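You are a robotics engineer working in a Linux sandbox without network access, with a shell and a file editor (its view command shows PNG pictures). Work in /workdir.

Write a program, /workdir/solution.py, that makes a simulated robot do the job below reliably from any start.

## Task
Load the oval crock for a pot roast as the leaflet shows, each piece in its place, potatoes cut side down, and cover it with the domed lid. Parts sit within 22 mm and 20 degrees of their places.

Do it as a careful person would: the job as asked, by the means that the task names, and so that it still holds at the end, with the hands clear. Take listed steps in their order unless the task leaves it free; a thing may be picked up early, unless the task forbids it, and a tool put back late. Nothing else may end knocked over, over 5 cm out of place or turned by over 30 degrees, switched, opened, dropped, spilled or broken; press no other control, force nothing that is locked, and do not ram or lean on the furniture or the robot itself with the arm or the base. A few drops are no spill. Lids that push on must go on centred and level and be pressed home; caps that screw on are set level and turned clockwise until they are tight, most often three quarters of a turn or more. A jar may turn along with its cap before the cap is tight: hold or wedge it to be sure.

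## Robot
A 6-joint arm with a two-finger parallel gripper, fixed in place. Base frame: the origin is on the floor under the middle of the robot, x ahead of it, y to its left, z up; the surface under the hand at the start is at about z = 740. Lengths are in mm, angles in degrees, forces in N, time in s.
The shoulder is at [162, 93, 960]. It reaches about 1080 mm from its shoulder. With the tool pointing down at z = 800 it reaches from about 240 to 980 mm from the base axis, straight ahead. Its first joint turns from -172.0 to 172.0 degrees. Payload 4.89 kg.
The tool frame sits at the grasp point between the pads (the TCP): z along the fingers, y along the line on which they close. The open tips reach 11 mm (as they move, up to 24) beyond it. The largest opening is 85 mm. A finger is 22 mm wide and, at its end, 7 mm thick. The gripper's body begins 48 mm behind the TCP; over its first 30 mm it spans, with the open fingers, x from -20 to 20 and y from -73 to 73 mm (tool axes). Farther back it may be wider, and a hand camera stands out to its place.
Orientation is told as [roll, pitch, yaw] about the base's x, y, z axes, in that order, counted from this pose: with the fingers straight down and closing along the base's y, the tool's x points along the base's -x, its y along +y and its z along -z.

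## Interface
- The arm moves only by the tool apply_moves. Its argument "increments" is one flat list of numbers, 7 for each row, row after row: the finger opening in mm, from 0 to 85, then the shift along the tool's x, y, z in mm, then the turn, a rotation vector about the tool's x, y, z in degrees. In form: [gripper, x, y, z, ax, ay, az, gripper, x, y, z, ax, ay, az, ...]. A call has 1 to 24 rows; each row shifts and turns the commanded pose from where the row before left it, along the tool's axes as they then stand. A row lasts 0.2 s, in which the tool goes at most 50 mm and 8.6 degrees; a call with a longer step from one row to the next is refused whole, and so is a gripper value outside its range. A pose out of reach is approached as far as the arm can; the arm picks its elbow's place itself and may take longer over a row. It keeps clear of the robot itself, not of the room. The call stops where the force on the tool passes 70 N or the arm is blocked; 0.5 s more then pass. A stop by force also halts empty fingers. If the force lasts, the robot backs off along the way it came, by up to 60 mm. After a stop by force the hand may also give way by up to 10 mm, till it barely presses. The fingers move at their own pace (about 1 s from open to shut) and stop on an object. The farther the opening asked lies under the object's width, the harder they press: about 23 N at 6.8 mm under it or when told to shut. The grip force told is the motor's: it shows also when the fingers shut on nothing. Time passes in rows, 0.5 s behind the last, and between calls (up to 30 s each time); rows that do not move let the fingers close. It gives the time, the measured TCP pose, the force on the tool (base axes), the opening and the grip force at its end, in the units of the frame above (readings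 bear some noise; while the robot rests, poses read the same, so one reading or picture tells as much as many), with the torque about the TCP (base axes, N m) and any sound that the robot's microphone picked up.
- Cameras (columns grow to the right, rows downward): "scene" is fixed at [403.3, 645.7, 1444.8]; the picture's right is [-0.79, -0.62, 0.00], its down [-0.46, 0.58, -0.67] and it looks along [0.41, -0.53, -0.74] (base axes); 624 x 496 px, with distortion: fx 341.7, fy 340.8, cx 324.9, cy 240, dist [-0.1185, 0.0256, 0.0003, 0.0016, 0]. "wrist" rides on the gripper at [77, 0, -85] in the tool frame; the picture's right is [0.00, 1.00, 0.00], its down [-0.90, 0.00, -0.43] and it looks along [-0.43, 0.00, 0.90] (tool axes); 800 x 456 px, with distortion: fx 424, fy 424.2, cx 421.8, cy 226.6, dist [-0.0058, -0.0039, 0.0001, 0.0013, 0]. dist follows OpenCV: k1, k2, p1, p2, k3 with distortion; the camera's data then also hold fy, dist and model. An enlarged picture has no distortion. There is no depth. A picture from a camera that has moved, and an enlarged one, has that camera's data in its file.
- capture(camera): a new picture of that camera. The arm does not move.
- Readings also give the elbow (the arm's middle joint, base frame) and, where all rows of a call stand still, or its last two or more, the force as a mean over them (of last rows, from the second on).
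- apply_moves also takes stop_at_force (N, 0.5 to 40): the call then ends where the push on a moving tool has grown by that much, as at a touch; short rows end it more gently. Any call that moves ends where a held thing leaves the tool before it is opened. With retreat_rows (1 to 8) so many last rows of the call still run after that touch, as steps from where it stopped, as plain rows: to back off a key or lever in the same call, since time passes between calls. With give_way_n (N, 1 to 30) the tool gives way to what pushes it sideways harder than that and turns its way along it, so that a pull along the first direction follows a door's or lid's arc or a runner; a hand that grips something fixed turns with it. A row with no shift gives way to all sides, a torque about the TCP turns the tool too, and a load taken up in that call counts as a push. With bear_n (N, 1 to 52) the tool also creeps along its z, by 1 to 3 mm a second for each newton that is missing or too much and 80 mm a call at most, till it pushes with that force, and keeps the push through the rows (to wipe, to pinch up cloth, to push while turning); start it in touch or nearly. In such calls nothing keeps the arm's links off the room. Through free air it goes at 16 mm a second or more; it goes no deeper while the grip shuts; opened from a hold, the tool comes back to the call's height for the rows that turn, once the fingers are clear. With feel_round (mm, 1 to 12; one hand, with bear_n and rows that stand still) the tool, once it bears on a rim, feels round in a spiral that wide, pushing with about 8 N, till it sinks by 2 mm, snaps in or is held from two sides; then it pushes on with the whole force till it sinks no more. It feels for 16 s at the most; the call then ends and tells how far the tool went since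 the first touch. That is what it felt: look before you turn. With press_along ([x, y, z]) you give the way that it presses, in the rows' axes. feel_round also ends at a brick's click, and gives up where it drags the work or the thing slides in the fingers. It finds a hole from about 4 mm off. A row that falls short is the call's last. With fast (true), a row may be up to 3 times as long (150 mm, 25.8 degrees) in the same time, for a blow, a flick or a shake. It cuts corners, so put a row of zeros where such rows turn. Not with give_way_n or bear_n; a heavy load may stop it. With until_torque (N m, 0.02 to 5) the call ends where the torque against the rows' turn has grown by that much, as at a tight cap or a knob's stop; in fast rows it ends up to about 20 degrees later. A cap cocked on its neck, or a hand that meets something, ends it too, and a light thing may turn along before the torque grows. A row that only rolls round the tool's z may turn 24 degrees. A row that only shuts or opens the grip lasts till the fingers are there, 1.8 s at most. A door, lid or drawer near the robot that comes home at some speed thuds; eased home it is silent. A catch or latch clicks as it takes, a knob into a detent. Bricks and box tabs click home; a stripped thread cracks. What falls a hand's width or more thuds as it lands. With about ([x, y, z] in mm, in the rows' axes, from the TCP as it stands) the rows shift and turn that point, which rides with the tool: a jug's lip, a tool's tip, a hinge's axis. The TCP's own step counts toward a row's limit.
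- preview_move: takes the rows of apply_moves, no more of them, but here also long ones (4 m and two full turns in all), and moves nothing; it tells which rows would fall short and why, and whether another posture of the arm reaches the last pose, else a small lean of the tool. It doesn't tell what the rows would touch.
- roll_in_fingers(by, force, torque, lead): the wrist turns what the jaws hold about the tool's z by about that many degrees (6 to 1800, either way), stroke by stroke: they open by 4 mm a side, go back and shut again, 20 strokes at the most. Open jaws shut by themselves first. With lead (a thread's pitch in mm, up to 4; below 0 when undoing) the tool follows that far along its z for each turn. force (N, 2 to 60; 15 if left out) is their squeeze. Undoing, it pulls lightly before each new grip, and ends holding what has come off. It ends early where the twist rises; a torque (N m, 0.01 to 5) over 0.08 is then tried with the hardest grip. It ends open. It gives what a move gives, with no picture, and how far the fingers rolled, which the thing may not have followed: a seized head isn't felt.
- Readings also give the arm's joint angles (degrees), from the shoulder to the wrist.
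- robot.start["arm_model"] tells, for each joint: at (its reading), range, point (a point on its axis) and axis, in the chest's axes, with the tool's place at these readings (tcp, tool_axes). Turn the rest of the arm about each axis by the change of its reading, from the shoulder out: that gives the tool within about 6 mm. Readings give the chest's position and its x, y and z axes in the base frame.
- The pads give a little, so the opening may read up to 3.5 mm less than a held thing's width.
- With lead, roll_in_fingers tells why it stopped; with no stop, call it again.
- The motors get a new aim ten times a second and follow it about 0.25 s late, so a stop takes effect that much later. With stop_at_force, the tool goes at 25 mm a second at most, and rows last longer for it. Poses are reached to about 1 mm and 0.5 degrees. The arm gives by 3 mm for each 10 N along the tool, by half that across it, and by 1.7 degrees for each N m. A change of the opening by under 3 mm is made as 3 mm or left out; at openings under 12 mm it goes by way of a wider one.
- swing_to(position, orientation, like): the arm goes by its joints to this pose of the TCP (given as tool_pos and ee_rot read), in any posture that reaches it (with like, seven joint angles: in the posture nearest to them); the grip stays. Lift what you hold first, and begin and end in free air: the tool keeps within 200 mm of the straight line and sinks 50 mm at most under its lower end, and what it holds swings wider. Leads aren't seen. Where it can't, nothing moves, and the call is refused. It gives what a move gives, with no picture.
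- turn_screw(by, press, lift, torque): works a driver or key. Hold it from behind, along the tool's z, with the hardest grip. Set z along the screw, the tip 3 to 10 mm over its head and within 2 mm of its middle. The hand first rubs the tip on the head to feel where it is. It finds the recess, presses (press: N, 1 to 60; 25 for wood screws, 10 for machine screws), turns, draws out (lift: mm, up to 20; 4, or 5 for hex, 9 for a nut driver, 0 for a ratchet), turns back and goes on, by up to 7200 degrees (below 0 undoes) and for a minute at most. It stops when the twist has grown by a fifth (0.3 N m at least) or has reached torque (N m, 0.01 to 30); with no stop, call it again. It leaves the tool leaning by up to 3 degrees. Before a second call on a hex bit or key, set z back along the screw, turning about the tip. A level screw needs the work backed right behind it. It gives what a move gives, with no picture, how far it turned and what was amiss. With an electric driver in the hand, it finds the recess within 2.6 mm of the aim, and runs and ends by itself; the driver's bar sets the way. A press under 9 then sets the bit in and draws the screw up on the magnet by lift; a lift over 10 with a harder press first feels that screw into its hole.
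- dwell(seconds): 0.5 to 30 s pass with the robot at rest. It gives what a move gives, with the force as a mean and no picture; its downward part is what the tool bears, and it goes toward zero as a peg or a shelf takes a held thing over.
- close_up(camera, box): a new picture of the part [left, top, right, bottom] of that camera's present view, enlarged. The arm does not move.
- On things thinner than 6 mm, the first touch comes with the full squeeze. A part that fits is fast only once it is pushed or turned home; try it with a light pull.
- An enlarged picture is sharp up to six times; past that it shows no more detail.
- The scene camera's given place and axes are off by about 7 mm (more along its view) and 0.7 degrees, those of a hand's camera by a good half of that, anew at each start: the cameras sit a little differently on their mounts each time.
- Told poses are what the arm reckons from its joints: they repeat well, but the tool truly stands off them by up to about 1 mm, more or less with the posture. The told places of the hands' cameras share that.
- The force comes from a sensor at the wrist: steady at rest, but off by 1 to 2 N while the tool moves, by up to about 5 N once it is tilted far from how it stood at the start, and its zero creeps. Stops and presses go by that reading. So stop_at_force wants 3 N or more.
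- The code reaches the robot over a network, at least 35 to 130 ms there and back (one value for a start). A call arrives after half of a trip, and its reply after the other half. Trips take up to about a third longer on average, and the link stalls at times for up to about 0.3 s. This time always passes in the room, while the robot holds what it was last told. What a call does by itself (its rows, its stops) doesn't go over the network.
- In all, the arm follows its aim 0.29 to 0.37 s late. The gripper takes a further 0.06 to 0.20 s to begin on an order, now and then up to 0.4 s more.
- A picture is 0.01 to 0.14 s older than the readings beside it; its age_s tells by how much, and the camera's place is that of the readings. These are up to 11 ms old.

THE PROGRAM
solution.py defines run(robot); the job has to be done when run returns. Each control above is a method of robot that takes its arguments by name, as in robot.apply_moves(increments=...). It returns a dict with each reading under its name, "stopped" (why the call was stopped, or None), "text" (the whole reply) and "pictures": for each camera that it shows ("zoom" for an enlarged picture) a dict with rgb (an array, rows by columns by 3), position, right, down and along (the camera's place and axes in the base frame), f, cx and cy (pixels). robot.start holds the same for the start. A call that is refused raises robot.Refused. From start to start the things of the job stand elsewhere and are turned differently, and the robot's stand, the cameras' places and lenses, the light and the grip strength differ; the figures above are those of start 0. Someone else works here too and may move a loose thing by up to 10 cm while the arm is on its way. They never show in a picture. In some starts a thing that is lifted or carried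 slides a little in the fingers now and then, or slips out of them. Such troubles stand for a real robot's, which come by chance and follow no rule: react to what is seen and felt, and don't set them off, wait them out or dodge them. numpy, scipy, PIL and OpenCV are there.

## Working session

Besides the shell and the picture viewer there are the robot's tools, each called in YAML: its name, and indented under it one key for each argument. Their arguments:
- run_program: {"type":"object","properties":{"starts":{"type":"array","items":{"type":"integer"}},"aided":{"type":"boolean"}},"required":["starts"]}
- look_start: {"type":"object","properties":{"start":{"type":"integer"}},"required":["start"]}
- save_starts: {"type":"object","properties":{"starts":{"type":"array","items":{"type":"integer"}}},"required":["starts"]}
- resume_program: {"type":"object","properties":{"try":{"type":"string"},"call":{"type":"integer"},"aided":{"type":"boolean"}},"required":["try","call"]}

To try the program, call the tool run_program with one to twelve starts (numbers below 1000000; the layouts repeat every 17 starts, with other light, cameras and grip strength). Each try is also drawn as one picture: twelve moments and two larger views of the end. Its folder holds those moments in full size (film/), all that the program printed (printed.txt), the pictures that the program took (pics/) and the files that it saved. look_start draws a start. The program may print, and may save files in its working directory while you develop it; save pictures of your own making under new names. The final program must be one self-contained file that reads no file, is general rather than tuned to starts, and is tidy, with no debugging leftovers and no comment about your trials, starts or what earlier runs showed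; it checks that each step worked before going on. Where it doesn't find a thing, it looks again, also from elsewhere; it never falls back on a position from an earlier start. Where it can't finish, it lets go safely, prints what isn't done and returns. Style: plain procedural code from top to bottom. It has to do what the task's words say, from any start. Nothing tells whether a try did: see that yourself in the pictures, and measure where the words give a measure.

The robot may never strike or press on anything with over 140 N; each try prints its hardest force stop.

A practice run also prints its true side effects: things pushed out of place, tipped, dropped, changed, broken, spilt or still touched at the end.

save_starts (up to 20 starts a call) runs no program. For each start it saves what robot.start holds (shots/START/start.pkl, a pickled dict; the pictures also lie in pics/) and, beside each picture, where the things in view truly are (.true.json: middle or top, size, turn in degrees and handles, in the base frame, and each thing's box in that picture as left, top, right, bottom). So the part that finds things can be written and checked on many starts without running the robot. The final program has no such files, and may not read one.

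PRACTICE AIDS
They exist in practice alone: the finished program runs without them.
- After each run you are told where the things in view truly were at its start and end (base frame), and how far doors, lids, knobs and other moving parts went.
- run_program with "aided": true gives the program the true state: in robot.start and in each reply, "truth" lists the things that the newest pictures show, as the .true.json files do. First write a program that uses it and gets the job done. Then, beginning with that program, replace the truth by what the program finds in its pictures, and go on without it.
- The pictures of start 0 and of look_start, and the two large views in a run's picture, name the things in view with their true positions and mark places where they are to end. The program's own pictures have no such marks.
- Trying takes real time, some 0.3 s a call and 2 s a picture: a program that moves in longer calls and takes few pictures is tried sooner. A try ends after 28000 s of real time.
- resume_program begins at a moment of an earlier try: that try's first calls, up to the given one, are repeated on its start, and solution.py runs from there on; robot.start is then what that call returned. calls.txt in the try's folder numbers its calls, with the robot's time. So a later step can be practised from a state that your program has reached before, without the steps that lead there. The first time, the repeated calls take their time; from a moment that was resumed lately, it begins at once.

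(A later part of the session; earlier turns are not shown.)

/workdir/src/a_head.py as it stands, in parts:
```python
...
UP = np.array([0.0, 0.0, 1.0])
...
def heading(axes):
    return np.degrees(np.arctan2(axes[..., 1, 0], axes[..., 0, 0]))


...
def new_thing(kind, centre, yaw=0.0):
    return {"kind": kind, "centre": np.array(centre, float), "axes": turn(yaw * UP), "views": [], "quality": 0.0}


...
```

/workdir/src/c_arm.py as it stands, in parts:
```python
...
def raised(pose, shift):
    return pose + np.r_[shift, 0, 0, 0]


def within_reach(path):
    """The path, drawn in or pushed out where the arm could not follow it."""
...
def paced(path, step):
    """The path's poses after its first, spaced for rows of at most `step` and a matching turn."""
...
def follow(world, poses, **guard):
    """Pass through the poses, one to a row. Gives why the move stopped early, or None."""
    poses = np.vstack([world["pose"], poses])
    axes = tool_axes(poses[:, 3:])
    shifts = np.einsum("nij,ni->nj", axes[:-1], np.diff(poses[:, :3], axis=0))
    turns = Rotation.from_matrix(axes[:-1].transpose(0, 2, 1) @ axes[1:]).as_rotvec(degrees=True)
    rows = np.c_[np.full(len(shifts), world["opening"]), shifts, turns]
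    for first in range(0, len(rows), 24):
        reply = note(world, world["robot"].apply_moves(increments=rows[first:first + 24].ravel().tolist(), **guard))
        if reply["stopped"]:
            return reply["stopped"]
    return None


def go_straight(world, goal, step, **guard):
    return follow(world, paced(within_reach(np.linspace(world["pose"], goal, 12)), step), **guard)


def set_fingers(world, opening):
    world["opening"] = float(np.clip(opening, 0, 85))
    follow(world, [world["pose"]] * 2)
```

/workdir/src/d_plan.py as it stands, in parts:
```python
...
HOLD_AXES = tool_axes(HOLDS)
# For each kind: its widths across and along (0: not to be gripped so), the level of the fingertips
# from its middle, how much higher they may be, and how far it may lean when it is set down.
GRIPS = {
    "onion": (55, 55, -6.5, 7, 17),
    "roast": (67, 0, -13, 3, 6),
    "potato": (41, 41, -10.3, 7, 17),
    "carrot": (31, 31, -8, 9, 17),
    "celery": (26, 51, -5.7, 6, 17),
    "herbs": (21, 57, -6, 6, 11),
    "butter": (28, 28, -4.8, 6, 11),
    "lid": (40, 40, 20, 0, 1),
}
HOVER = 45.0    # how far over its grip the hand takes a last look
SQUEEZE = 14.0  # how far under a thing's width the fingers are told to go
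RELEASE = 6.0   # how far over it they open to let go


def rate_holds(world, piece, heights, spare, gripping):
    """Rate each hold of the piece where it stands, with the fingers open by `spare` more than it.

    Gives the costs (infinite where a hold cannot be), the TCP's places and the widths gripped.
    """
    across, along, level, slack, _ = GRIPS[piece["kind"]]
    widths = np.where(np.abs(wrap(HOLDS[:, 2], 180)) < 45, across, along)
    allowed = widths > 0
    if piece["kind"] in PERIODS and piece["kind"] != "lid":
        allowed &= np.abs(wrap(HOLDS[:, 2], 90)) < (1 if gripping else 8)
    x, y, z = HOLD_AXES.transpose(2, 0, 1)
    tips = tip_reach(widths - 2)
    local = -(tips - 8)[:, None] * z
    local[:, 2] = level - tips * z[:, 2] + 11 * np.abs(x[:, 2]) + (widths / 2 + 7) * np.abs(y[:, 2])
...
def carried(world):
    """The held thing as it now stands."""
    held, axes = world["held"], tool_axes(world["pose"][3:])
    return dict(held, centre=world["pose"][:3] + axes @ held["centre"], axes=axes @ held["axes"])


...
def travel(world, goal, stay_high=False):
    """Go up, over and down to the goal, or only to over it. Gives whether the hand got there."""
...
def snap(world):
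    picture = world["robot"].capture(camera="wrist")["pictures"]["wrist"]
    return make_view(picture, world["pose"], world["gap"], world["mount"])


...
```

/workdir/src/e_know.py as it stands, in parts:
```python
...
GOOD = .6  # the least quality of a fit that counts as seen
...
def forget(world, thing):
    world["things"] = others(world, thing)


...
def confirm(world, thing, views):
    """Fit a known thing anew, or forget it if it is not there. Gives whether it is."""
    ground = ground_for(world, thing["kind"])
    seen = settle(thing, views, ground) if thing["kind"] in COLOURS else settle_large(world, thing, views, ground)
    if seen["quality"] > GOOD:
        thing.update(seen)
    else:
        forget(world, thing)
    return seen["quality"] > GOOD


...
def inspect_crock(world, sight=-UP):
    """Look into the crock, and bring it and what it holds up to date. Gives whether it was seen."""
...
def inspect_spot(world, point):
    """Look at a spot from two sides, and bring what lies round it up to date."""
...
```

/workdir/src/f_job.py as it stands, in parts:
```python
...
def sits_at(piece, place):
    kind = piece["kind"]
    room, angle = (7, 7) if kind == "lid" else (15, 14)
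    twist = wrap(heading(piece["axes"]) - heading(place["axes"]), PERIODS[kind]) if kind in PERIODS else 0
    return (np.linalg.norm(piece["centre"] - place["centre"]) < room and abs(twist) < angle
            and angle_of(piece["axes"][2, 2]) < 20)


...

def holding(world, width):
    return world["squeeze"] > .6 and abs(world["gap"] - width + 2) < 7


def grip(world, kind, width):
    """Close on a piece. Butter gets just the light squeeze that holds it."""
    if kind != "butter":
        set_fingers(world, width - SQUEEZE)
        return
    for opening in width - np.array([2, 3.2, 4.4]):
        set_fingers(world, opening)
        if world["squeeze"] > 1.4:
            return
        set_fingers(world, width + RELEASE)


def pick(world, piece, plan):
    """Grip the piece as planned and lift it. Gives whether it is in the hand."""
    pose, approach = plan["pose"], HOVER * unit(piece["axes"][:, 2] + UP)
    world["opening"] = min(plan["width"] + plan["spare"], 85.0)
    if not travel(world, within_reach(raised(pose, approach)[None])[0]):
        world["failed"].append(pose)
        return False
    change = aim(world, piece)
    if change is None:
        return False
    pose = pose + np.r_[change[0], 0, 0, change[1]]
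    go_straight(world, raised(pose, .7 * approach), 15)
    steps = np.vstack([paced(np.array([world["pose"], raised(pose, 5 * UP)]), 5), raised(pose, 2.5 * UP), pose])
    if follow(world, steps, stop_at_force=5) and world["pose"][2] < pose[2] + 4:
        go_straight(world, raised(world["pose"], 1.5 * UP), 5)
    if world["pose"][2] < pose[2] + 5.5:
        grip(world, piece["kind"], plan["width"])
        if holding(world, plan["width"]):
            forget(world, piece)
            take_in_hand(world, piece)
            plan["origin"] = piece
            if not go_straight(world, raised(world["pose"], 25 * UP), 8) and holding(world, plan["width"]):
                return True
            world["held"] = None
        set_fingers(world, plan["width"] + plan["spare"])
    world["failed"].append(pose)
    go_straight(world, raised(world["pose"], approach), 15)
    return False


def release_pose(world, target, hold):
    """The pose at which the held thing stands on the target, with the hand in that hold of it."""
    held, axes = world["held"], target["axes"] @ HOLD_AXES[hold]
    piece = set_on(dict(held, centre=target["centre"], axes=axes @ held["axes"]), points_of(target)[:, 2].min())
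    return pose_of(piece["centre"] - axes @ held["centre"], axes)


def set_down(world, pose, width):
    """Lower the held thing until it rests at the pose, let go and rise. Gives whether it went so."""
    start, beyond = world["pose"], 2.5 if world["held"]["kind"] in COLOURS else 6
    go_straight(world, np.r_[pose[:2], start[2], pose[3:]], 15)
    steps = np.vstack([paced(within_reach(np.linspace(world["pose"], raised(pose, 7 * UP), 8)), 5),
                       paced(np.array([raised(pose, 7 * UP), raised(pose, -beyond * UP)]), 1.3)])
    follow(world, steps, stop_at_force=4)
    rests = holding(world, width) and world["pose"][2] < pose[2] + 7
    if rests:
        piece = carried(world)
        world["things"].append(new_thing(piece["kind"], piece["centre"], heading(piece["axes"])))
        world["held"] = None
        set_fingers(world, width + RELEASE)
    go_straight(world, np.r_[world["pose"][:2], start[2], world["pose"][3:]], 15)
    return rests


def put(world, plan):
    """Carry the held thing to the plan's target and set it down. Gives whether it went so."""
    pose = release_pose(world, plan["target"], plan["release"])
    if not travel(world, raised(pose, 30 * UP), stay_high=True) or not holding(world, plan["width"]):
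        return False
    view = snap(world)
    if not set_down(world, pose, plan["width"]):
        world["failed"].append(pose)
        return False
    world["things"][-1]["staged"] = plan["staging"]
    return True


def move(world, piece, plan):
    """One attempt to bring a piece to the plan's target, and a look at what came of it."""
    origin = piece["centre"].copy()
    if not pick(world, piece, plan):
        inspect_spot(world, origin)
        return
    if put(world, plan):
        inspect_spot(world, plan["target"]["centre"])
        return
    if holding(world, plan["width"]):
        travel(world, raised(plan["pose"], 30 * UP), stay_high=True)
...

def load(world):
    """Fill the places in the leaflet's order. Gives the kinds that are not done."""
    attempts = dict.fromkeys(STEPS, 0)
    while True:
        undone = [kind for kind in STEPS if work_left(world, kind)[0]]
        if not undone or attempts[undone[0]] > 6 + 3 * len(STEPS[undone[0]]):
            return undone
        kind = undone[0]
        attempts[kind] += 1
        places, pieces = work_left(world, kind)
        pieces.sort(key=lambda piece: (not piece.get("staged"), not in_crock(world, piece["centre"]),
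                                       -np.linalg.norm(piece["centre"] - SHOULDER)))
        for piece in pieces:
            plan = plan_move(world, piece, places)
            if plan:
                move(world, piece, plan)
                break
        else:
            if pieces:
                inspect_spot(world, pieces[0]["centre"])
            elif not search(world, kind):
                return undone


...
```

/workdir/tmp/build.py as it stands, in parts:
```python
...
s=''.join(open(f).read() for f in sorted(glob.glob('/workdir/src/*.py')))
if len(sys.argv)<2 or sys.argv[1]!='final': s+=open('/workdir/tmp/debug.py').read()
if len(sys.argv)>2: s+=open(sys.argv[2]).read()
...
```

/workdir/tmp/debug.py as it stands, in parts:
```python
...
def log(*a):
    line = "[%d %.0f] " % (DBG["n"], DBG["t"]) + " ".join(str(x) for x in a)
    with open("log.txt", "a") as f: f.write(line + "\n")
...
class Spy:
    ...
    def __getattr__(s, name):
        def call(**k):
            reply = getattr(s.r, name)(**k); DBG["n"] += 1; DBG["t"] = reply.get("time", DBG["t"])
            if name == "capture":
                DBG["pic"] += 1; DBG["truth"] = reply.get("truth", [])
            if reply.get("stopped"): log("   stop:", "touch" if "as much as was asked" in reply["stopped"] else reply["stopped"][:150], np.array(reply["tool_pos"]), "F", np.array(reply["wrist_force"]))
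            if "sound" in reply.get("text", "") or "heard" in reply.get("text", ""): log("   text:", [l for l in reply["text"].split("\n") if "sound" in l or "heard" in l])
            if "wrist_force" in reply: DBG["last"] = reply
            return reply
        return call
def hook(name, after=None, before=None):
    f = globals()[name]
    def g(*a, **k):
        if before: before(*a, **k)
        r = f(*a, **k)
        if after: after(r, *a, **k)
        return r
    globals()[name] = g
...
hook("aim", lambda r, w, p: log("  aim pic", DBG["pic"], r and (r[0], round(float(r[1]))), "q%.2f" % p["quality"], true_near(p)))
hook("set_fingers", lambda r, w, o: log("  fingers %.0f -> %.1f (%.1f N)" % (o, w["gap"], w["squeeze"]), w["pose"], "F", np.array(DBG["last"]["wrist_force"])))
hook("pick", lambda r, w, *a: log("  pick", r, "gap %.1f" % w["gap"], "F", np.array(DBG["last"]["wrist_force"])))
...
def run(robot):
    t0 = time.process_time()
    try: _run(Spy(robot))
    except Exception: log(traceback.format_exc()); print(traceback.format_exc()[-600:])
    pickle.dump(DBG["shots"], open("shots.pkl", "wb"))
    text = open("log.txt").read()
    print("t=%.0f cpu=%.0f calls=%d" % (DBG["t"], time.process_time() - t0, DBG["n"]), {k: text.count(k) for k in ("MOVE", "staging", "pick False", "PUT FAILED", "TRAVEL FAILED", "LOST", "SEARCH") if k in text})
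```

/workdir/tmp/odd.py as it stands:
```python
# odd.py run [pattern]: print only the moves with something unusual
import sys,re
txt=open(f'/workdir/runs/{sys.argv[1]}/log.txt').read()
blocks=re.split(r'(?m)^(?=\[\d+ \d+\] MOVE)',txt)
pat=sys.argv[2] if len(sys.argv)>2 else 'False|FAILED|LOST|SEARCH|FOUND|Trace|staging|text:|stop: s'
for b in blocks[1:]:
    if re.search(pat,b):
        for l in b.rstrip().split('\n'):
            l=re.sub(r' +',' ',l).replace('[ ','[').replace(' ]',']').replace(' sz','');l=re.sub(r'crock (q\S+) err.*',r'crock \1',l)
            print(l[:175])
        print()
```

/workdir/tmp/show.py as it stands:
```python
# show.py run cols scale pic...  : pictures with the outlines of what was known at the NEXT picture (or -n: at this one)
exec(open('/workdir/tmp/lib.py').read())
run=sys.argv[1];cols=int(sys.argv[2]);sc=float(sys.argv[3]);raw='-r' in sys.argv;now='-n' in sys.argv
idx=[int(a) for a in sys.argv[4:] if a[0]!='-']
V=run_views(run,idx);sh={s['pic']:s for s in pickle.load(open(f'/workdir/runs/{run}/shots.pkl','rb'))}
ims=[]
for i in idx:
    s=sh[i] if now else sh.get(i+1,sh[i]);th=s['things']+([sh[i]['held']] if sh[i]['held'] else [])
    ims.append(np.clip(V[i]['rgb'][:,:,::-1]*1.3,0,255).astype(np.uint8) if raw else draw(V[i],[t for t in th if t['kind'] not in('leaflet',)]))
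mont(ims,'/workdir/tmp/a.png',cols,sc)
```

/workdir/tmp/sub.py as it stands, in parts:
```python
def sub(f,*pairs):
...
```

View /workdir/tmp/a.png

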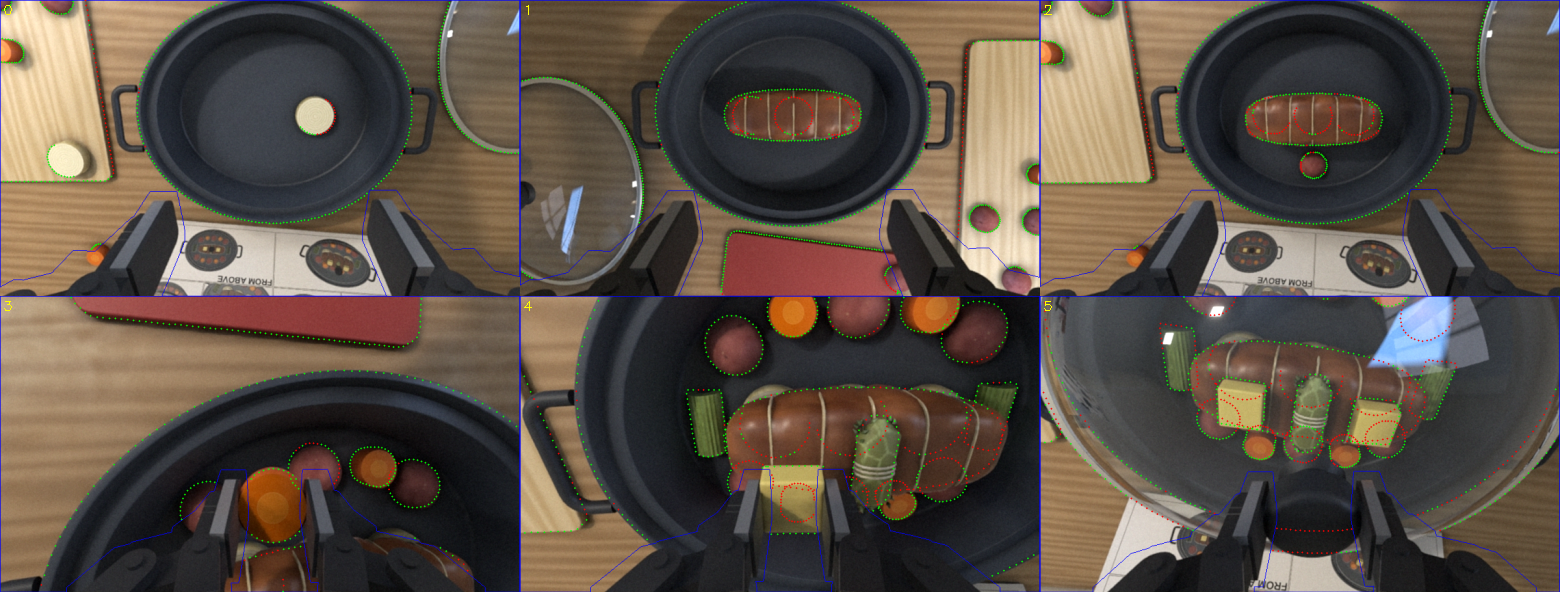

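```bash
cd /workdir; cat > tmp/e1.py <<'E'
exec(open('/workdir/tmp/sub.py').read())
sub('src/d_plan.py',
(('# For each kind: its widths across','def rate_holds'),'''# For each kind: its widths across and along (0: not to be gripped so), the level of the fingertips
# from its middle, how much higher they may be, how far it may lean when it is set down, and the
# least squeeze that holds it.
GRIPS = {
    "onion": (55, 55, -6.5, 7, 17, 4),
    "roast": (67, 0, -13, 3, 6, 16),
    "potato": (41, 41, -10.3, 7, 17, 8),
    "carrot": (31, 31, -8, 9, 17, 8),
    "celery": (26, 51, -6.5, 6, 17, 3),
    "herbs": (21, 57, -6, 6, 11, 3),
    "butter": (28, 28, -5.2, 6, 11, .7),
    "lid": (40, 40, 20, 0, 1, 18),
}
HOVER = 45.0   # how far over its grip the hand takes a last look
RELEASE = 6.0  # how far over a thing's width the fingers open to let go


'''),
('across, along, level, slack, _ = GRIPS[piece["kind"]]','across, along, level, slack = GRIPS[piece["kind"]][:4]'))
sub('src/c_arm.py',
('''        if reply["stopped"]:
            return''','''        if reply["stopped"]:
            if "left the tool" in reply["stopped"]:
                world["held"] = None
            return'''))
sub('src/e_know.py',
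('''    if seen["quality"] > GOOD:
        thing.update(seen)
    else:
        forget(world, thing)
    return seen["quality"] > GOOD
''','''    there = seen["quality"] > (GOOD if np.linalg.norm(seen["centre"] - thing["centre"]) > 5 else GOOD - .2)
    if there:
        thing.update(seen)
    else:
        forget(world, thing)
    return there
'''))
sub('src/f_job.py',
(('def holding(','def pick('),'''def holding(world, width):
    return world["squeeze"] > .35 and abs(world["gap"] - width + 2) < 7


def grip(world, kind, width):
    """Close on a piece step by step, until the squeeze just holds it.

    Butter needs finer steps than the fingers can make at once, so they open a little in between.
    """
    for under in np.arange(-.4, 5.5, .8) if kind == "butter" else (2.5, 5.7, 8.9):
        if kind == "butter" and under > 0:
            set_fingers(world, width + 4)
        set_fingers(world, width - under)
        if world["squeeze"] > GRIPS[kind][5]:
            return


'''),
('''            plan["origin"] = piece
            if not go_straight(world, raised(world["pose"], 25 * UP), 8) and holding(world, plan["width"]):''',
'''            plan["pose"] = world["pose"]
            if not go_straight(world, raised(world["pose"], 25 * UP), 8) and holding(world, plan["width"]):'''),
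(('def set_down(','def load('),'''def set_down(world, pose, width):
    """Lower the held thing until it rests at the pose, let go and rise. Gives whether it went so.

    The lid is let go just over its seat, as pressing it there would shove the crock.
    """
    start, beyond = world["pose"], {"roast": 6, "lid": -2.5}.get(world["held"]["kind"], 2.5)
    steps = np.vstack([paced(within_reach(np.linspace(np.r_[pose[:2], start[2], pose[3:]], raised(pose, 7 * UP), 8)), 5),
                       paced(np.array([raised(pose, 7 * UP), raised(pose, -beyond * UP)]), 1.3)])
    if not go_straight(world, np.r_[pose[:2], start[2], pose[3:]], 15):
        follow(world, steps, stop_at_force=4)
    rests = bool(world["held"]) and world["pose"][2] < pose[2] + 7
    if rests:
        piece = carried(world)
        world["things"].append(new_thing(piece["kind"], piece["centre"], heading(piece["axes"])))
        world["held"] = None
        set_fingers(world, width + RELEASE)
    go_straight(world, np.r_[world["pose"][:2], start[2], world["pose"][3:]], 15)
    return rests


def put(world, plan):
    """Carry the held thing to the plan's target and set it down. Gives whether it went so."""
    pose = release_pose(world, plan["target"], plan["release"])
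    if not travel(world, raised(pose, 30 * UP), stay_high=True) or not holding(world, plan["width"]):
        return False
    view = snap(world)
    if not set_down(world, pose, plan["width"]):
        world["failed"].append(pose)
        return False
    world["things"][-1]["staged"] = plan["staging"]
    return True


def move(world, piece, plan):
    """One attempt to bring a piece to the plan's target, and a look at what came of it."""
    origin = piece["centre"].copy()
    if not pick(world, piece, plan):
        inspect_spot(world, origin)
        return
    if put(world, plan):
        inspect_spot(world, plan["target"]["centre"])
        return
    if world["held"] and travel(world, raised(plan["pose"], 30 * UP), stay_high=True):
        set_down(world, plan["pose"], plan["width"])
    last = world["pose"][:3]
    world["held"] = None
    inspect_spot(world, last)
    inspect_crock(world)


'''),
('room, angle = (7, 7) if kind == "lid"','room, angle = (5.5, 6) if kind == "lid"'))
sub('tmp/debug.py',
('''                DBG["pic"] += 1; DBG["truth"] = reply.get("truth", [])
''','''                DBG["pic"] += 1; DBG["truth"] = reply.get("truth", [])
                c = [np.array(x["centre"]) for x in DBG["truth"] if "crock" in x["name"]]
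                if c:
                    if np.linalg.norm(c[0] - DBG.get("crock", c[0])) > 2.5: log("  CROCKMOVED", c[0] - DBG["crock"])
                    DBG["crock"] = c[0]
'''),
('"LOST", "SEARCH")','"LOST", "SEARCH", "left the tool", "CROCKMOVED")'),
('''hook("set_fingers", lambda r, w, o: log("  fingers %.0f -> %.1f (%.1f N)" % (o, w["gap"], w["squeeze"]), w["pose"], "F", np.array(DBG["last"]["wrist_force"])))''',
'''def _fingers(r, w, o): DBG.setdefault("f", []).append("%.1f>%.1f(%.1f)" % (o, w["gap"], w["squeeze"]))
hook("set_fingers", _fingers)
hook("grip", lambda r, w, k, *a: log("  grip", k, " ".join(DBG["f"][::2] if k == "butter" else DBG["f"]), w["pose"]), lambda *a: DBG.update(f=[]))'''))
E
python3 tmp/e1.py; python3 tmp/build.py; sed -i 's/|text:|stop: s/|text:|stop: s|CROCKM/' tmp/odd.py
```

```text
1319 lines
```

run_program:
  starts: [2,3,5,6,12,14]
  aided: true

```text
start 2: the program ran to its end; ended at 773 s after 351 calls; force stops 0; side effects: none; picture: runs/019_start2/film.png
truly, at the start (base frame, mm): oval crock middle [837.0, 284.0, 776.0], turned -89.0 degrees; tied roast middle [584.0, 313.0, 779.0], turned -87.0 degrees; domed lid middle [759.0, 722.0, 783.0], turned -93.0 degrees; onion slice middle [909.0, -8.0, 758.0], turned -100.0 degrees; onion slice middle [954.0, -195.0, 757.0], turned 95.0 degrees; onion slice middle [786.0, 5.0, 758.0], turned -162.0 degrees; potato half middle [517.0, 178.0, 758.0], turned -154.0 degrees; potato half middle [593.0, -252.0, 761.0], turned -120.0 degrees; potato half middle [576.0, 87.0, 751.0], turned -22.0 degrees; potato half middle [617.0, -123.0, 761.0], turned 175.0 degrees; potato half middle [526.0, -86.0, 751.0], turned 162.0 degrees; potato half middle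 [676.0, -68.0, 761.0], turned -89.0 degrees; carrot slice middle [603.0, -3.0, 760.0], turned -128.0 degrees; carrot slice middle [814.0, -284.0, 750.0], turned 110.0 degrees; carrot slice middle [1068.0, -9.0, 750.0], turned -6.0 degrees; carrot slice middle [750.0, -64.0, 760.0], turned -91.0 degrees
truly, at the end (base frame, mm): oval crock middle [837.0, 284.0, 776.0], turned -89.0 degrees; tied roast middle [837.0, 281.0, 791.0], turned -92.0 degrees; domed lid middle [837.0, 284.0, 843.0], turned 180.0 degrees; onion slice middle [837.0, 346.0, 754.0], turned -37.0 degrees; onion slice middle [838.0, 285.0, 754.0], turned 123.0 degrees; onion slice middle [837.0, 224.0, 754.0], turned -71.0 degrees; potato half middle [897.0, 198.0, 757.0], turned 161.0 degrees; potato half middle [757.0, 283.0, 757.0], turned -63.0 degrees; potato half middle [778.0, 197.0, 757.0], turned 52.0 degrees; potato half middle [895.0, 371.0, 757.0], turned -125.0 degrees; potato half middle [777.0, 370.0, 757.0], turned 151.0 degrees; potato half middle [916.0, 283.0, 757.0], turned -62.0 degrees; carrot slice middle [758.0, 331.0, 756.0], turned -155.0 degrees; carrot slice middle [758.0, 238.0, 756.0], turned 144.0 degrees; carrot slice middle [915.0, 331.0, 756.0], turned -19.0 degrees; carrot slice middle [915.0, 238.0, 756.0], turned -119.0 degrees
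The crock is loaded and covered.
t=773 cpu=56 calls=351 {'MOVE': 20}

start 3: the program ran to its end; ended at 720 s after 316 calls; force stops 0; side effects: none; picture: runs/019_start3/film.png
truly, at the start (base frame, mm): oval crock middle [847.0, 363.0, 776.0], turned -91.0 degrees; tied roast middle [594.0, 360.0, 779.0], turned -89.0 degrees; domed lid middle [726.0, 761.0, 783.0], turned -94.0 degrees; onion slice middle [909.0, 42.0, 758.0], turned -100.0 degrees; onion slice middle [929.0, -50.0, 758.0], turned -173.0 degrees; onion slice middle [849.0, -74.0, 758.0], turned 156.0 degrees; potato half middle [530.0, 143.0, 751.0], turned 107.0 degrees; potato half middle [665.0, -144.0, 761.0], turned 5.0 degrees; potato half middle [656.0, 164.0, 751.0], turned -85.0 degrees; potato half middle [551.0, -98.0, 758.0], turned 47.0 degrees; potato half middle [808.0, 86.0, 761.0], turned -71.0 degrees; potato half middle [676.0, -18.0, 761.0], turned -89.0 degrees; carrot slice middle [520.0, 40.0, 750.0], turned -150.0 degrees; carrot slice middle [1013.0, 55.0, 750.0], turned 48.0 degrees; carrot slice middle [648.0, -238.0, 750.0], turned 94.0 degrees; carrot slice middle [750.0, -14.0, 760.0], turned -91.0 degrees
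truly, at the end (base frame, mm): oval crock middle [847.0, 363.0, 776.0], turned -91.0 degrees; tied roast middle [849.0, 362.0, 791.0], turned -92.0 degrees; domed lid middle [726.0, 761.0, 783.0], turned -94.0 degrees; onion slice middle [852.0, 426.0, 754.0], turned -47.0 degrees; onion slice middle [852.0, 363.0, 754.0], turned -151.0 degrees; onion slice middle [849.0, 303.0, 754.0], turned -139.0 degrees; potato half middle [909.0, 447.0, 757.0], turned 133.0 degrees; potato half middle [788.0, 277.0, 757.0], turned 73.0 degrees; potato half middle [906.0, 276.0, 757.0], turned -126.0 degrees; potato half middle [927.0, 362.0, 757.0], turned 174.0 degrees; potato half middle [769.0, 363.0, 757.0], turned -90.0 degrees; potato half middle [792.0, 450.0, 757.0], turned -115.0 degrees; carrot slice middle [927.0, 316.0, 756.0], turned -123.0 degrees; carrot slice middle [771.0, 410.0, 756.0], turned -175.0 degrees; carrot slice middle [816.0, 153.0, 750.0], turned -143.0 degrees; carrot slice middle [769.0, 317.0, 756.0], turned -96.0 degrees
Not done: carrot, celery, herbs, butter, lid
t=720 cpu=72 calls=316 {'MOVE': 14, 'PUT FAILED': 1, 'TRAVEL FAILED': 1, 'SEARCH': 1, 'left the tool': 1}

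start 5: the program ran to its end; ended at 700 s after 328 calls; force stops 0; side effects: none; picture: runs/019_start5/film.png
truly, at the start (base frame, mm): oval crock middle [524.0, -63.0, 776.0], turned -91.0 degrees; tied roast middle [298.0, -23.0, 779.0], turned -85.0 degrees; domed lid middle [461.0, 336.0, 783.0], turned -92.0 degrees; onion slice middle [609.0, -358.0, 758.0], turned -100.0 degrees; onion slice middle [763.0, -457.0, 748.0], turned 11.0 degrees; onion slice middle [595.0, -486.0, 758.0], turned 160.0 degrees; potato half middle [228.0, -604.0, 751.0], turned 106.0 degrees; potato half middle [314.0, -212.0, 751.0], turned -173.0 degrees; potato half middle [381.0, -492.0, 761.0], turned 138.0 degrees; potato half middle [292.0, -494.0, 761.0], turned 153.0 degrees; potato half middle [233.0, -222.0, 751.0], turned 147.0 degrees; potato half middle [376.0, -418.0, 761.0], turned -89.0 degrees; carrot slice middle [219.0, -454.0, 750.0], turned 7.0 degrees; carrot slice middle [693.0, -550.0, 750.0], turned 27.0 degrees; carrot slice middle [231.0, -397.0, 750.0], turned 14.0 degrees; carrot slice middle [450.0, -414.0, 760.0], turned -91.0 degrees
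truly, at the end (base frame, mm): oval crock middle [524.0, -63.0, 776.0], turned -91.0 degrees; tied roast middle [525.0, -64.0, 791.0], turned -91.0 degrees; domed lid middle [526.0, -61.0, 843.0], turned 179.0 degrees; onion slice middle [525.0, -124.0, 754.0], turned 26.0 degrees; potato half middle [605.0, -63.0, 757.0], turned -153.0 degrees; potato half middle [586.0, 23.0, 757.0], turned -74.0 degrees; potato half middle [584.0, -149.0, 757.0], turned 166.0 degrees; potato half middle [445.0, -61.0, 757.0], turned -141.0 degrees; potato half middle [464.0, -146.0, 757.0], turned -96.0 degrees; potato half middle [467.0, 25.0, 757.0], turned -62.0 degrees; carrot slice middle [605.0, -16.0, 756.0], turned 75.0 degrees; carrot slice middle [447.0, -16.0, 756.0], turned 162.0 degrees; carrot slice middle [601.0, -109.0, 756.0], turned -19.0 degrees; carrot slice middle [446.0, -106.0, 756.0], turned -53.0 degrees; celery piece middle [527.0, 53.0, 754.0], turned -91.0 degrees; celery piece middle [523.0, -179.0, 754.0], turned -91.0 degrees
The crock is loaded and covered.
t=700 cpu=61 calls=328 {'MOVE': 20}

start 6: the program ran to its end; ended at 851 s after 409 calls; force stops 0; side effects: none; picture: runs/019_start6/film.png
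truly, at the start (base frame, mm): oval crock middle [737.0, 354.0, 776.0], turned -89.0 degrees; tied roast middle [481.0, 347.0, 779.0], turned -86.0 degrees; domed lid middle [650.0, 761.0, 783.0], turned -93.0 degrees; onion slice middle [809.0, 42.0, 758.0], turned -100.0 degrees; onion slice middle [858.0, -57.0, 756.0], turned -132.0 degrees; onion slice middle [724.0, -201.0, 758.0], turned 37.0 degrees; potato half middle [430.0, 189.0, 757.0], turned 162.0 degrees; potato half middle [419.0, 85.0, 751.0], turned 9.0 degrees; potato half middle [525.0, -136.0, 761.0], turned -153.0 degrees; potato half middle [513.0, -12.0, 761.0], turned -55.0 degrees; potato half middle [425.0, -37.0, 751.0], turned 135.0 degrees; potato half middle [576.0, -18.0, 761.0], turned -89.0 degrees; carrot slice middle [476.0, -248.0, 750.0], turned 138.0 degrees; carrot slice middle [562.0, -225.0, 750.0], turned 107.0 degrees; carrot slice middle [996.0, -129.0, 750.0], turned 82.0 degrees; carrot slice middle [650.0, -14.0, 760.0], turned -91.0 degrees
truly, at the end (base frame, mm): oval crock middle [737.0, 354.0, 776.0], turned -89.0 degrees; tied roast middle [737.0, 352.0, 791.0], turned -91.0 degrees; domed lid middle [737.0, 355.0, 843.0], turned -180.0 degrees; onion slice middle [739.0, 293.0, 754.0], turned -73.0 degrees; onion slice middle [737.0, 416.0, 754.0], turned -65.0 degrees; onion slice middle [737.0, 354.0, 754.0], turned 130.0 degrees; potato half middle [678.0, 445.0, 757.0], turned 65.0 degrees; potato half middle [796.0, 268.0, 757.0], turned 4.0 degrees; potato half middle [657.0, 353.0, 757.0], turned -105.0 degrees; potato half middle [796.0, 441.0, 757.0], turned 0.0 degrees; potato half middle [677.0, 266.0, 757.0], turned -149.0 degrees; potato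 half middle [816.0, 355.0, 757.0], turned -57.0 degrees; carrot slice middle [658.0, 307.0, 756.0], turned 166.0 degrees; carrot slice middle [816.0, 309.0, 756.0], turned -151.0 degrees; carrot slice middle [655.0, 397.0, 756.0], turned 73.0 degrees; carrot slice middle [815.0, 401.0, 756.0], turned -94.0 degrees
The crock is loaded and covered.
t=851 cpu=74 calls=409 {'MOVE': 24, 'pick False': 1, 'PUT FAILED': 3}

start 12: the program ran to its end; ended at 835 s after 377 calls; force stops 0; side effects: none; picture: runs/019_start12/film.png
truly, at the start (base frame, mm): oval crock middle [776.0, 346.0, 776.0], turned -90.0 degrees; tied roast middle [544.0, 336.0, 779.0], turned -86.0 degrees; domed lid middle [686.0, 731.0, 783.0], turned -93.0 degrees; onion slice middle [859.0, 42.0, 758.0], turned -100.0 degrees; onion slice middle [1021.0, -99.0, 748.0], turned -70.0 degrees; onion slice middle [617.0, -231.0, 748.0], turned -176.0 degrees; potato half middle [554.0, -140.0, 761.0], turned -96.0 degrees; potato half middle [478.0, -116.0, 751.0], turned 159.0 degrees; potato half middle [470.0, 63.0, 751.0], turned 111.0 degrees; potato half middle [656.0, 54.0, 761.0], turned -135.0 degrees; potato half middle [787.0, -115.0, 761.0], turned -91.0 degrees; potato half middle [626.0, -18.0, 761.0], turned -89.0 degrees; carrot slice middle [481.0, -182.0, 750.0], turned -176.0 degrees; carrot slice middle [879.0, -237.0, 750.0], turned -78.0 degrees; carrot slice middle [469.0, 134.0, 750.0], turned 4.0 degrees; carrot slice middle [700.0, -14.0, 760.0], turned -91.0 degrees
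truly, at the end (base frame, mm): oval crock middle [776.0, 346.0, 776.0], turned -90.0 degrees; tied roast middle [775.0, 343.0, 791.0], turned -91.0 degrees; domed lid middle [778.0, 344.0, 843.0], turned 180.0 degrees; onion slice middle [777.0, 284.0, 754.0], turned -80.0 degrees; onion slice middle [777.0, 407.0, 754.0], turned -37.0 degrees; potato half middle [716.0, 253.0, 757.0], turned -24.0 degrees; potato half middle [834.0, 259.0, 757.0], turned 136.0 degrees; potato half middle [717.0, 432.0, 757.0], turned 83.0 degrees; potato half middle [695.0, 345.0, 757.0], turned -110.0 degrees; potato half middle [854.0, 345.0, 757.0], turned -58.0 degrees; potato half middle [834.0, 430.0, 757.0], turned -33.0 degrees; carrot slice middle [696.0, 393.0, 756.0], turned 161.0 degrees; carrot slice middle [852.0, 297.0, 756.0], turned -14.0 degrees; carrot slice middle [694.0, 301.0, 756.0], turned 29.0 degrees; carrot slice middle [853.0, 391.0, 756.0], turned -99.0 degrees; celery piece middle [777.0, 229.0, 754.0], turned 90.0 degrees
The crock is loaded and covered.
t=835 cpu=59 calls=377 {'MOVE': 21, 'pick False': 1, 'left the tool': 1}

start 14: the program ran to its end; ended at 783 s after 351 calls; force stops 0; side effects: none; picture: runs/019_start14/film.png
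truly, at the start (base frame, mm): oval crock middle [819.0, 242.0, 776.0], turned -91.0 degrees; tied roast middle [583.0, 230.0, 779.0], turned -85.0 degrees; domed lid middle [780.0, 673.0, 783.0], turned -94.0 degrees; onion slice middle [909.0, -58.0, 758.0], turned -100.0 degrees; onion slice middle [965.0, -278.0, 755.0], turned -135.0 degrees; onion slice middle [828.0, -205.0, 758.0], turned -173.0 degrees; potato half middle [574.0, -314.0, 758.0], turned 142.0 degrees; potato half middle [931.0, -139.0, 761.0], turned 59.0 degrees; potato half middle [690.0, -22.0, 761.0], turned 155.0 degrees; potato half middle [662.0, -291.0, 761.0], turned 24.0 degrees; potato half middle [530.0, -24.0, 751.0], turned -68.0 degrees; potato half middle [676.0, -118.0, 761.0], turned -89.0 degrees; carrot slice middle [735.0, -278.0, 760.0], turned -127.0 degrees; carrot slice middle [612.0, -181.0, 760.0], turned -30.0 degrees; carrot slice middle [627.0, 46.0, 750.0], turned -55.0 degrees; carrot slice middle [750.0, -114.0, 760.0], turned -91.0 degrees
truly, at the end (base frame, mm): oval crock middle [819.0, 242.0, 776.0], turned -91.0 degrees; tied roast middle [819.0, 240.0, 791.0], turned -91.0 degrees; domed lid middle [820.0, 242.0, 843.0], turned 179.0 degrees; onion slice middle [821.0, 303.0, 754.0], turned -85.0 degrees; potato half middle [877.0, 153.0, 757.0], turned 165.0 degrees; potato half middle [898.0, 240.0, 757.0], turned 85.0 degrees; potato half middle [879.0, 329.0, 757.0], turned -151.0 degrees; potato half middle [739.0, 243.0, 757.0], turned 66.0 degrees; potato half middle [759.0, 329.0, 757.0], turned -89.0 degrees; potato half middle [757.0, 155.0, 757.0], turned -40.0 degrees; carrot slice middle [897.0, 287.0, 756.0], turned -59.0 degrees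; carrot slice middle [739.0, 194.0, 756.0], turned 47.0 degrees; carrot slice middle [740.0, 291.0, 756.0], turned -90.0 degrees; carrot slice middle [897.0, 197.0, 756.0], turned -87.0 degrees; celery piece middle [820.0, 356.0, 754.0], turned -90.0 degrees; celery piece middle [818.0, 124.0, 754.0], turned -91.0 degrees
The crock is loaded and covered.
t=783 cpu=71 calls=351 {'MOVE': 21, 'pick False': 1, 'LOST': 1}
```

```bash
cd /workdir; for s in 3 6 12 14; do echo == $s; python3 tmp/odd.py 019_start$s | cut -c1-165; done; grep -h " grip " runs/019_start{2,5}/log.txt | sed 's/\[[^]]*\]//g' | tr -s ' ' | awk '!s[$2]++ || $2=="butter" || $2=="celery" || $2=="roast"|| $2=="herbs"' | tr '\n' ';'
```

```text
== 3
[223 515] MOVE carrot[647.8 -238.5 750.] y-2 t0 q0.94 -> [927.7 315. 756.] cost 9.5 [0. -20. 307.5] [8. -20. 285.] 
[226 525] aim pic 50 (array([0.5, -1.7, 0.]), 0) q0.99 err[0.2 -2.2 0.] ty94.0 tt0
[230 532] grip carrot 28.5>31.3(6.7) 25.3>30.9(20.3) [645.2 -235.9 767.7 0.4 -20.1 -55.]
[231 533] pick True gap 30.9 F [-0.7 0.5 -1.6]
[232 537] stop: stopped in row 18: the held thing left the tool; the commanded pose is now the measured one [844.1 156.5 859.1] F [-1.6 0.1 -1.4]
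[232 537] TRAVEL FAILED [844.1 156.5 859.1 6. -19.8 -5.4] [923.3 311.4 805.4 8. -20. 14.3]
[232 537] PUT FAILED gap 25.2
[239 553] inspected pic 53 carrot[769.6 316.5 756.] y-2 t0 q0.99 err[0.6 -0.5 0.] ty-96.0 tt0 crock q0.97

[239 553] MOVE carrot[520.9 39.7 750.] y-3 t0 q0.92 -> [927.7 315. 756.] cost 10.3 [0. -20. 352.5] [8. -20. 285.] 
[242 563] aim pic 54 (array([0.4, -1. , 0.]), 0) q0.99 err[1.3 -1.3 0.] ty-150.0 tt0
[246 570] grip carrot 28.5>31.3(6.6) 25.3>31.3(17.1) [516.3 39.7 768.1 0. -19.9 -10.3]
[247 572] pick True gap 31.3 F [-1.2 0.3 -1.8]
[249 576] set_down pic 55 [923.4 311.3 775.9 8. -20. 14.2] err[1.4 -0.1 0.4] ty-123.0 tt8
[256 593] inspected pic 56 carrot[928.3 314.7 756.] y24 t0 q1.00 err[1.3 -1.3 0.] ty-123.0 tt0 crock q0.97
[256 593] SEARCH carrot
[258 596] inspected pic 57 carrot[928. 314.8 756.] y23 t0 q1.00 err[1. -1.2 0.] ty-123.0 tt0 crock q0.97
[260 599] FOUND carrot[816.9 151.6 755.5] y-3 t24 q0.78 err[0.9 -1.4 5.5] ty-143.0 tt180
[260 599] inspected pic 58 carrot[816.9 151.6 755.5] y-3 t24 q0.78 err[0.9 -1.4 5.5] ty-143.0 tt180 crock q0.94

== 6
[133 292] MOVE potato[431.2 193.8 757.3] y4 t18 q0.92 -> [679.6 265. 757.5] cost 0.2 [0. 0. 52.5] [0. 0. 307.5] 
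[135 298] aim pic 35 (array([-0.7, -0.4, 0.4]), 0) q0.93 err[0.5 4.4 0.8] ty162.0 tt17
[139 304] grip potato 38.5>40.3(6.3) 35.3>40.3(17.0) [431.9 196.2 769.4 -0.3 18. 57.7]
[140 305] pick True gap 40.3 F [0.3 1. -2.3]
[142 308] set_down pic 36 [679. 264.9 772.1 0. 0. 38.5] err[2.4 3.1 2.2] ty145.0 tt34
[144 313] stop: touch [679.7 265.2 780.7] F [-0.1 -0.5 -0.4]
[145 315] PUT FAILED gap 40.3
[146 318] set_down pic 36 [431.9 196.2 769.4 -0.3 18. 57.7] err[11.7 108.9 44.8] ty9.0 tt0
[148 323] stop: touch [432.5 196.3 771.1] F [0.4 0.5 -2.]
[156 336] inspected pic 39 potato[431.2 192.9 755.6] y10 t12 q0.96 err[1.2 3.9 -1.4] ty165.0 tt17 crock q0.98

[156 336] MOVE potato[431.2 192.9 755.6] y10 t12 q0.96 -> [797.5 269.3 757.5] cost 0.3 [0. 0. 45.] [0. 0. 232.5] 
[158 342] aim pic 40 (array([-1. , -0.5, 3.9]), 0) q0.97 err[0.1 3.4 2.5] ty165.0 tt17
[162 348] grip potato 38.5>40.3(3.8) 35.3>40.3(17.1) [431.6 194.3 771.2 2.4 11.7 56.]
[165 352] pick False gap 56.9 F [1. 0. -0.6]
[169 359] FOUND potato[430. 194.5 756.4] y5 t15 q0.97 err[-0. 4.5 -0.6] ty166.0 tt17

[169 359] MOVE potato[430. 194.5 756.4] y5 t15 q0.97 -> [676.6 441.2 757.5] cost 1.0 [0. 5. 75.] [0. 5. 232.5] 
[171 366] aim pic 43 (array([-0.9, -0.1, 2.5]), 0) q0.98 err[-0.9 4.4 2.] ty166.0 tt17
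[175 372] grip potato 38.5>40.3(6.2) 35.3>40.3(17.3) [429.4 199. 770.8 -2.8 19.5 79.2]
[176 374] pick True gap 40.3 F [-0.3 0.2 -1.5]
[178 379] set_down pic 44 [677.8 440.3 771.2 0. 5. -36.5] err[2.7 -1.7 2.8] ty50.0 tt32
[180 384] stop: touch [677.4 440.7 781.5] F [0.4 0.8 -1.3]
[181 385] PUT FAILED gap 40.3
[182 390] set_down pic 44 [429.4 199. 770.8 -2.8 19.5 79.2] err[8.9 110.7 48.1] ty9.0 tt0
[184 395] stop: touch [429.3 198.7 771.4] F [-0.3 0.1 -1.1]
[192 408] inspected pic 47 potato[429.7 192.6 754.6] y7 t9 q0.97 err[0.7 3.6 -2.4] ty164.0 tt17 crock q0.98

[192 408] MOVE potato[429.7 192.6 754.6] y7 t9 q0.97 -> [797.5 269.4 757.5] cost 2.7 [0. 0. 75.] [0. 0. 232.5] 
[194 414] aim pic 48 (array([-0.7, -0.5, 4.7]), 0) q0.97 err[0. 3.1 2.3] ty164.0 tt17
[198 420] grip potato 38.5>40.8(7.5) 35.3>40.8(18.2) [430. 193.7 772. 5.4 7.3 82.5]
[199 422] pick True gap 40.8 F [-0.3 0.1 -1.6]
[201 427] set_down pic 49 [797.9 269.7 772.1 0. 0. -36.5] err[0.9 -2.2 2.6] ty46.0 tt24
[203 432] stop: touch [798.5 269.5 779.2] F [-0.7 0.5 -1.2]
[204 434] PUT FAILED gap 40.8
[205 439] set_down pic 49 [430. 193.7 772. 5.4 7.3 82.5] err[10. 107. 47.3] ty9.0 tt0
[207 444] stop: touch [429.7 194.2 772.8] F [0. 0.5 -1.6]
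[215 457] inspected pic 52 potato[428.8 193.5 755.5] y2 t12 q0.97 err[1.8 3.5 -1.5] ty163.0 tt17 crock q0.98

== 12
[305 697] MOVE butter[700. -90.4 756.9] y7 t0 q0.99 -> [774.7 297.4 825.3] cost 0.1 [0. 0. 0.] [0. 0. 270.] 
[308 705] aim pic 65 (array([0.8, -0.1, -0.]), 0) q1.00 
[317 718] stop: stopped in row 2: the held thing left the tool; the commanded pose is now the measured one [700.6 -90. 775.3] F [-0.3 -0.4 0.8]
[317 718] grip butter 28.4>28.8(0.0) 27.6>28.0(0.3) 26.8>27.6(0.7) 26.0>30.8(1.4) [700.6 -90. 775.3 -0.1 0.2 7.3]
[320 723] pick False gap 44.0 F [-0.4 -0.3 0.1]
[324 729] FOUND butter[700.2 -90.9 756.9] y7 t0 q0.96

== 14
[140 322] MOVE potato[676.2 -118.2 761.5] y-1 t0 q0.99 -> [759.5 156.4 757.5] cost 0.1 [0. 0. 337.5] [0. 0. 307.5] 
[143 332] aim pic 35 None q0.99 err[2.2 -59.2 0.5] ty-93.0 tt0
[143 332] pick False gap 56.7 F [0.1 0.9 0.3]
[147 338] LOST potato[676.2 -118.2 761.5] y-1 t0 q0.99 err[2.2 -75.2 0.5] ty-93.0 tt0
[147 338] FOUND potato[674.2 -43.4 761.5] y-2 t0 q0.99 err[0.2 -0.4 0.5] ty-93.0 tt0

 grip onion 52.5>54.0(5.2) ; grip roast 64.5>66.0(7.3) 61.3>64.3(19.2) ; grip potato 38.5>40.4(8.8) ; grip carrot 28.5>31.2(12.2) ; grip celery 48.5>50.4(6.7) ; grip celery 48.5>49.9(8.5) ; grip herbs 18.5>22.8(20.2) ; grip butter 28.4>28.3(0.0) 27.6>28.1(1.1) ; grip butter 28.4>28.3(0.1) 27.6>28.1(0.9) ; grip lid 37.5>41.5(21.3) ; grip roast 64.5>65.5(5.3) 61.3>64.0(13.8) 58.1>63.2(22.1) ; grip celery 48.5>50.0(5.7) ; grip celery 48.5>50.0(6.1) ; grip herbs 18.5>22.5(15.7) ; grip butter 28.4>28.8(0.1) 27.6>28.0(0.1) 26.8>27.5(1.7) ; grip butter 28.4>28.5(0.0) 27.6>27.5(1.3) ;
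```

```bash
cd /workdir; python3 tmp/show.py 019_start3 2 .8 51 52 59 60; cp tmp/a.png tmp/s1.png; python3 tmp/show.py 019_start6 2 .8 35 37 38 36; python3 -c "
import cv2,numpy as np
cv2.imwrite('/workdir/tmp/a.png',np.vstack([cv2.imread('/workdir/tmp/s1.png'),cv2.imread('/workdir/tmp/a.png')]))"
```

```text
(no output)
```

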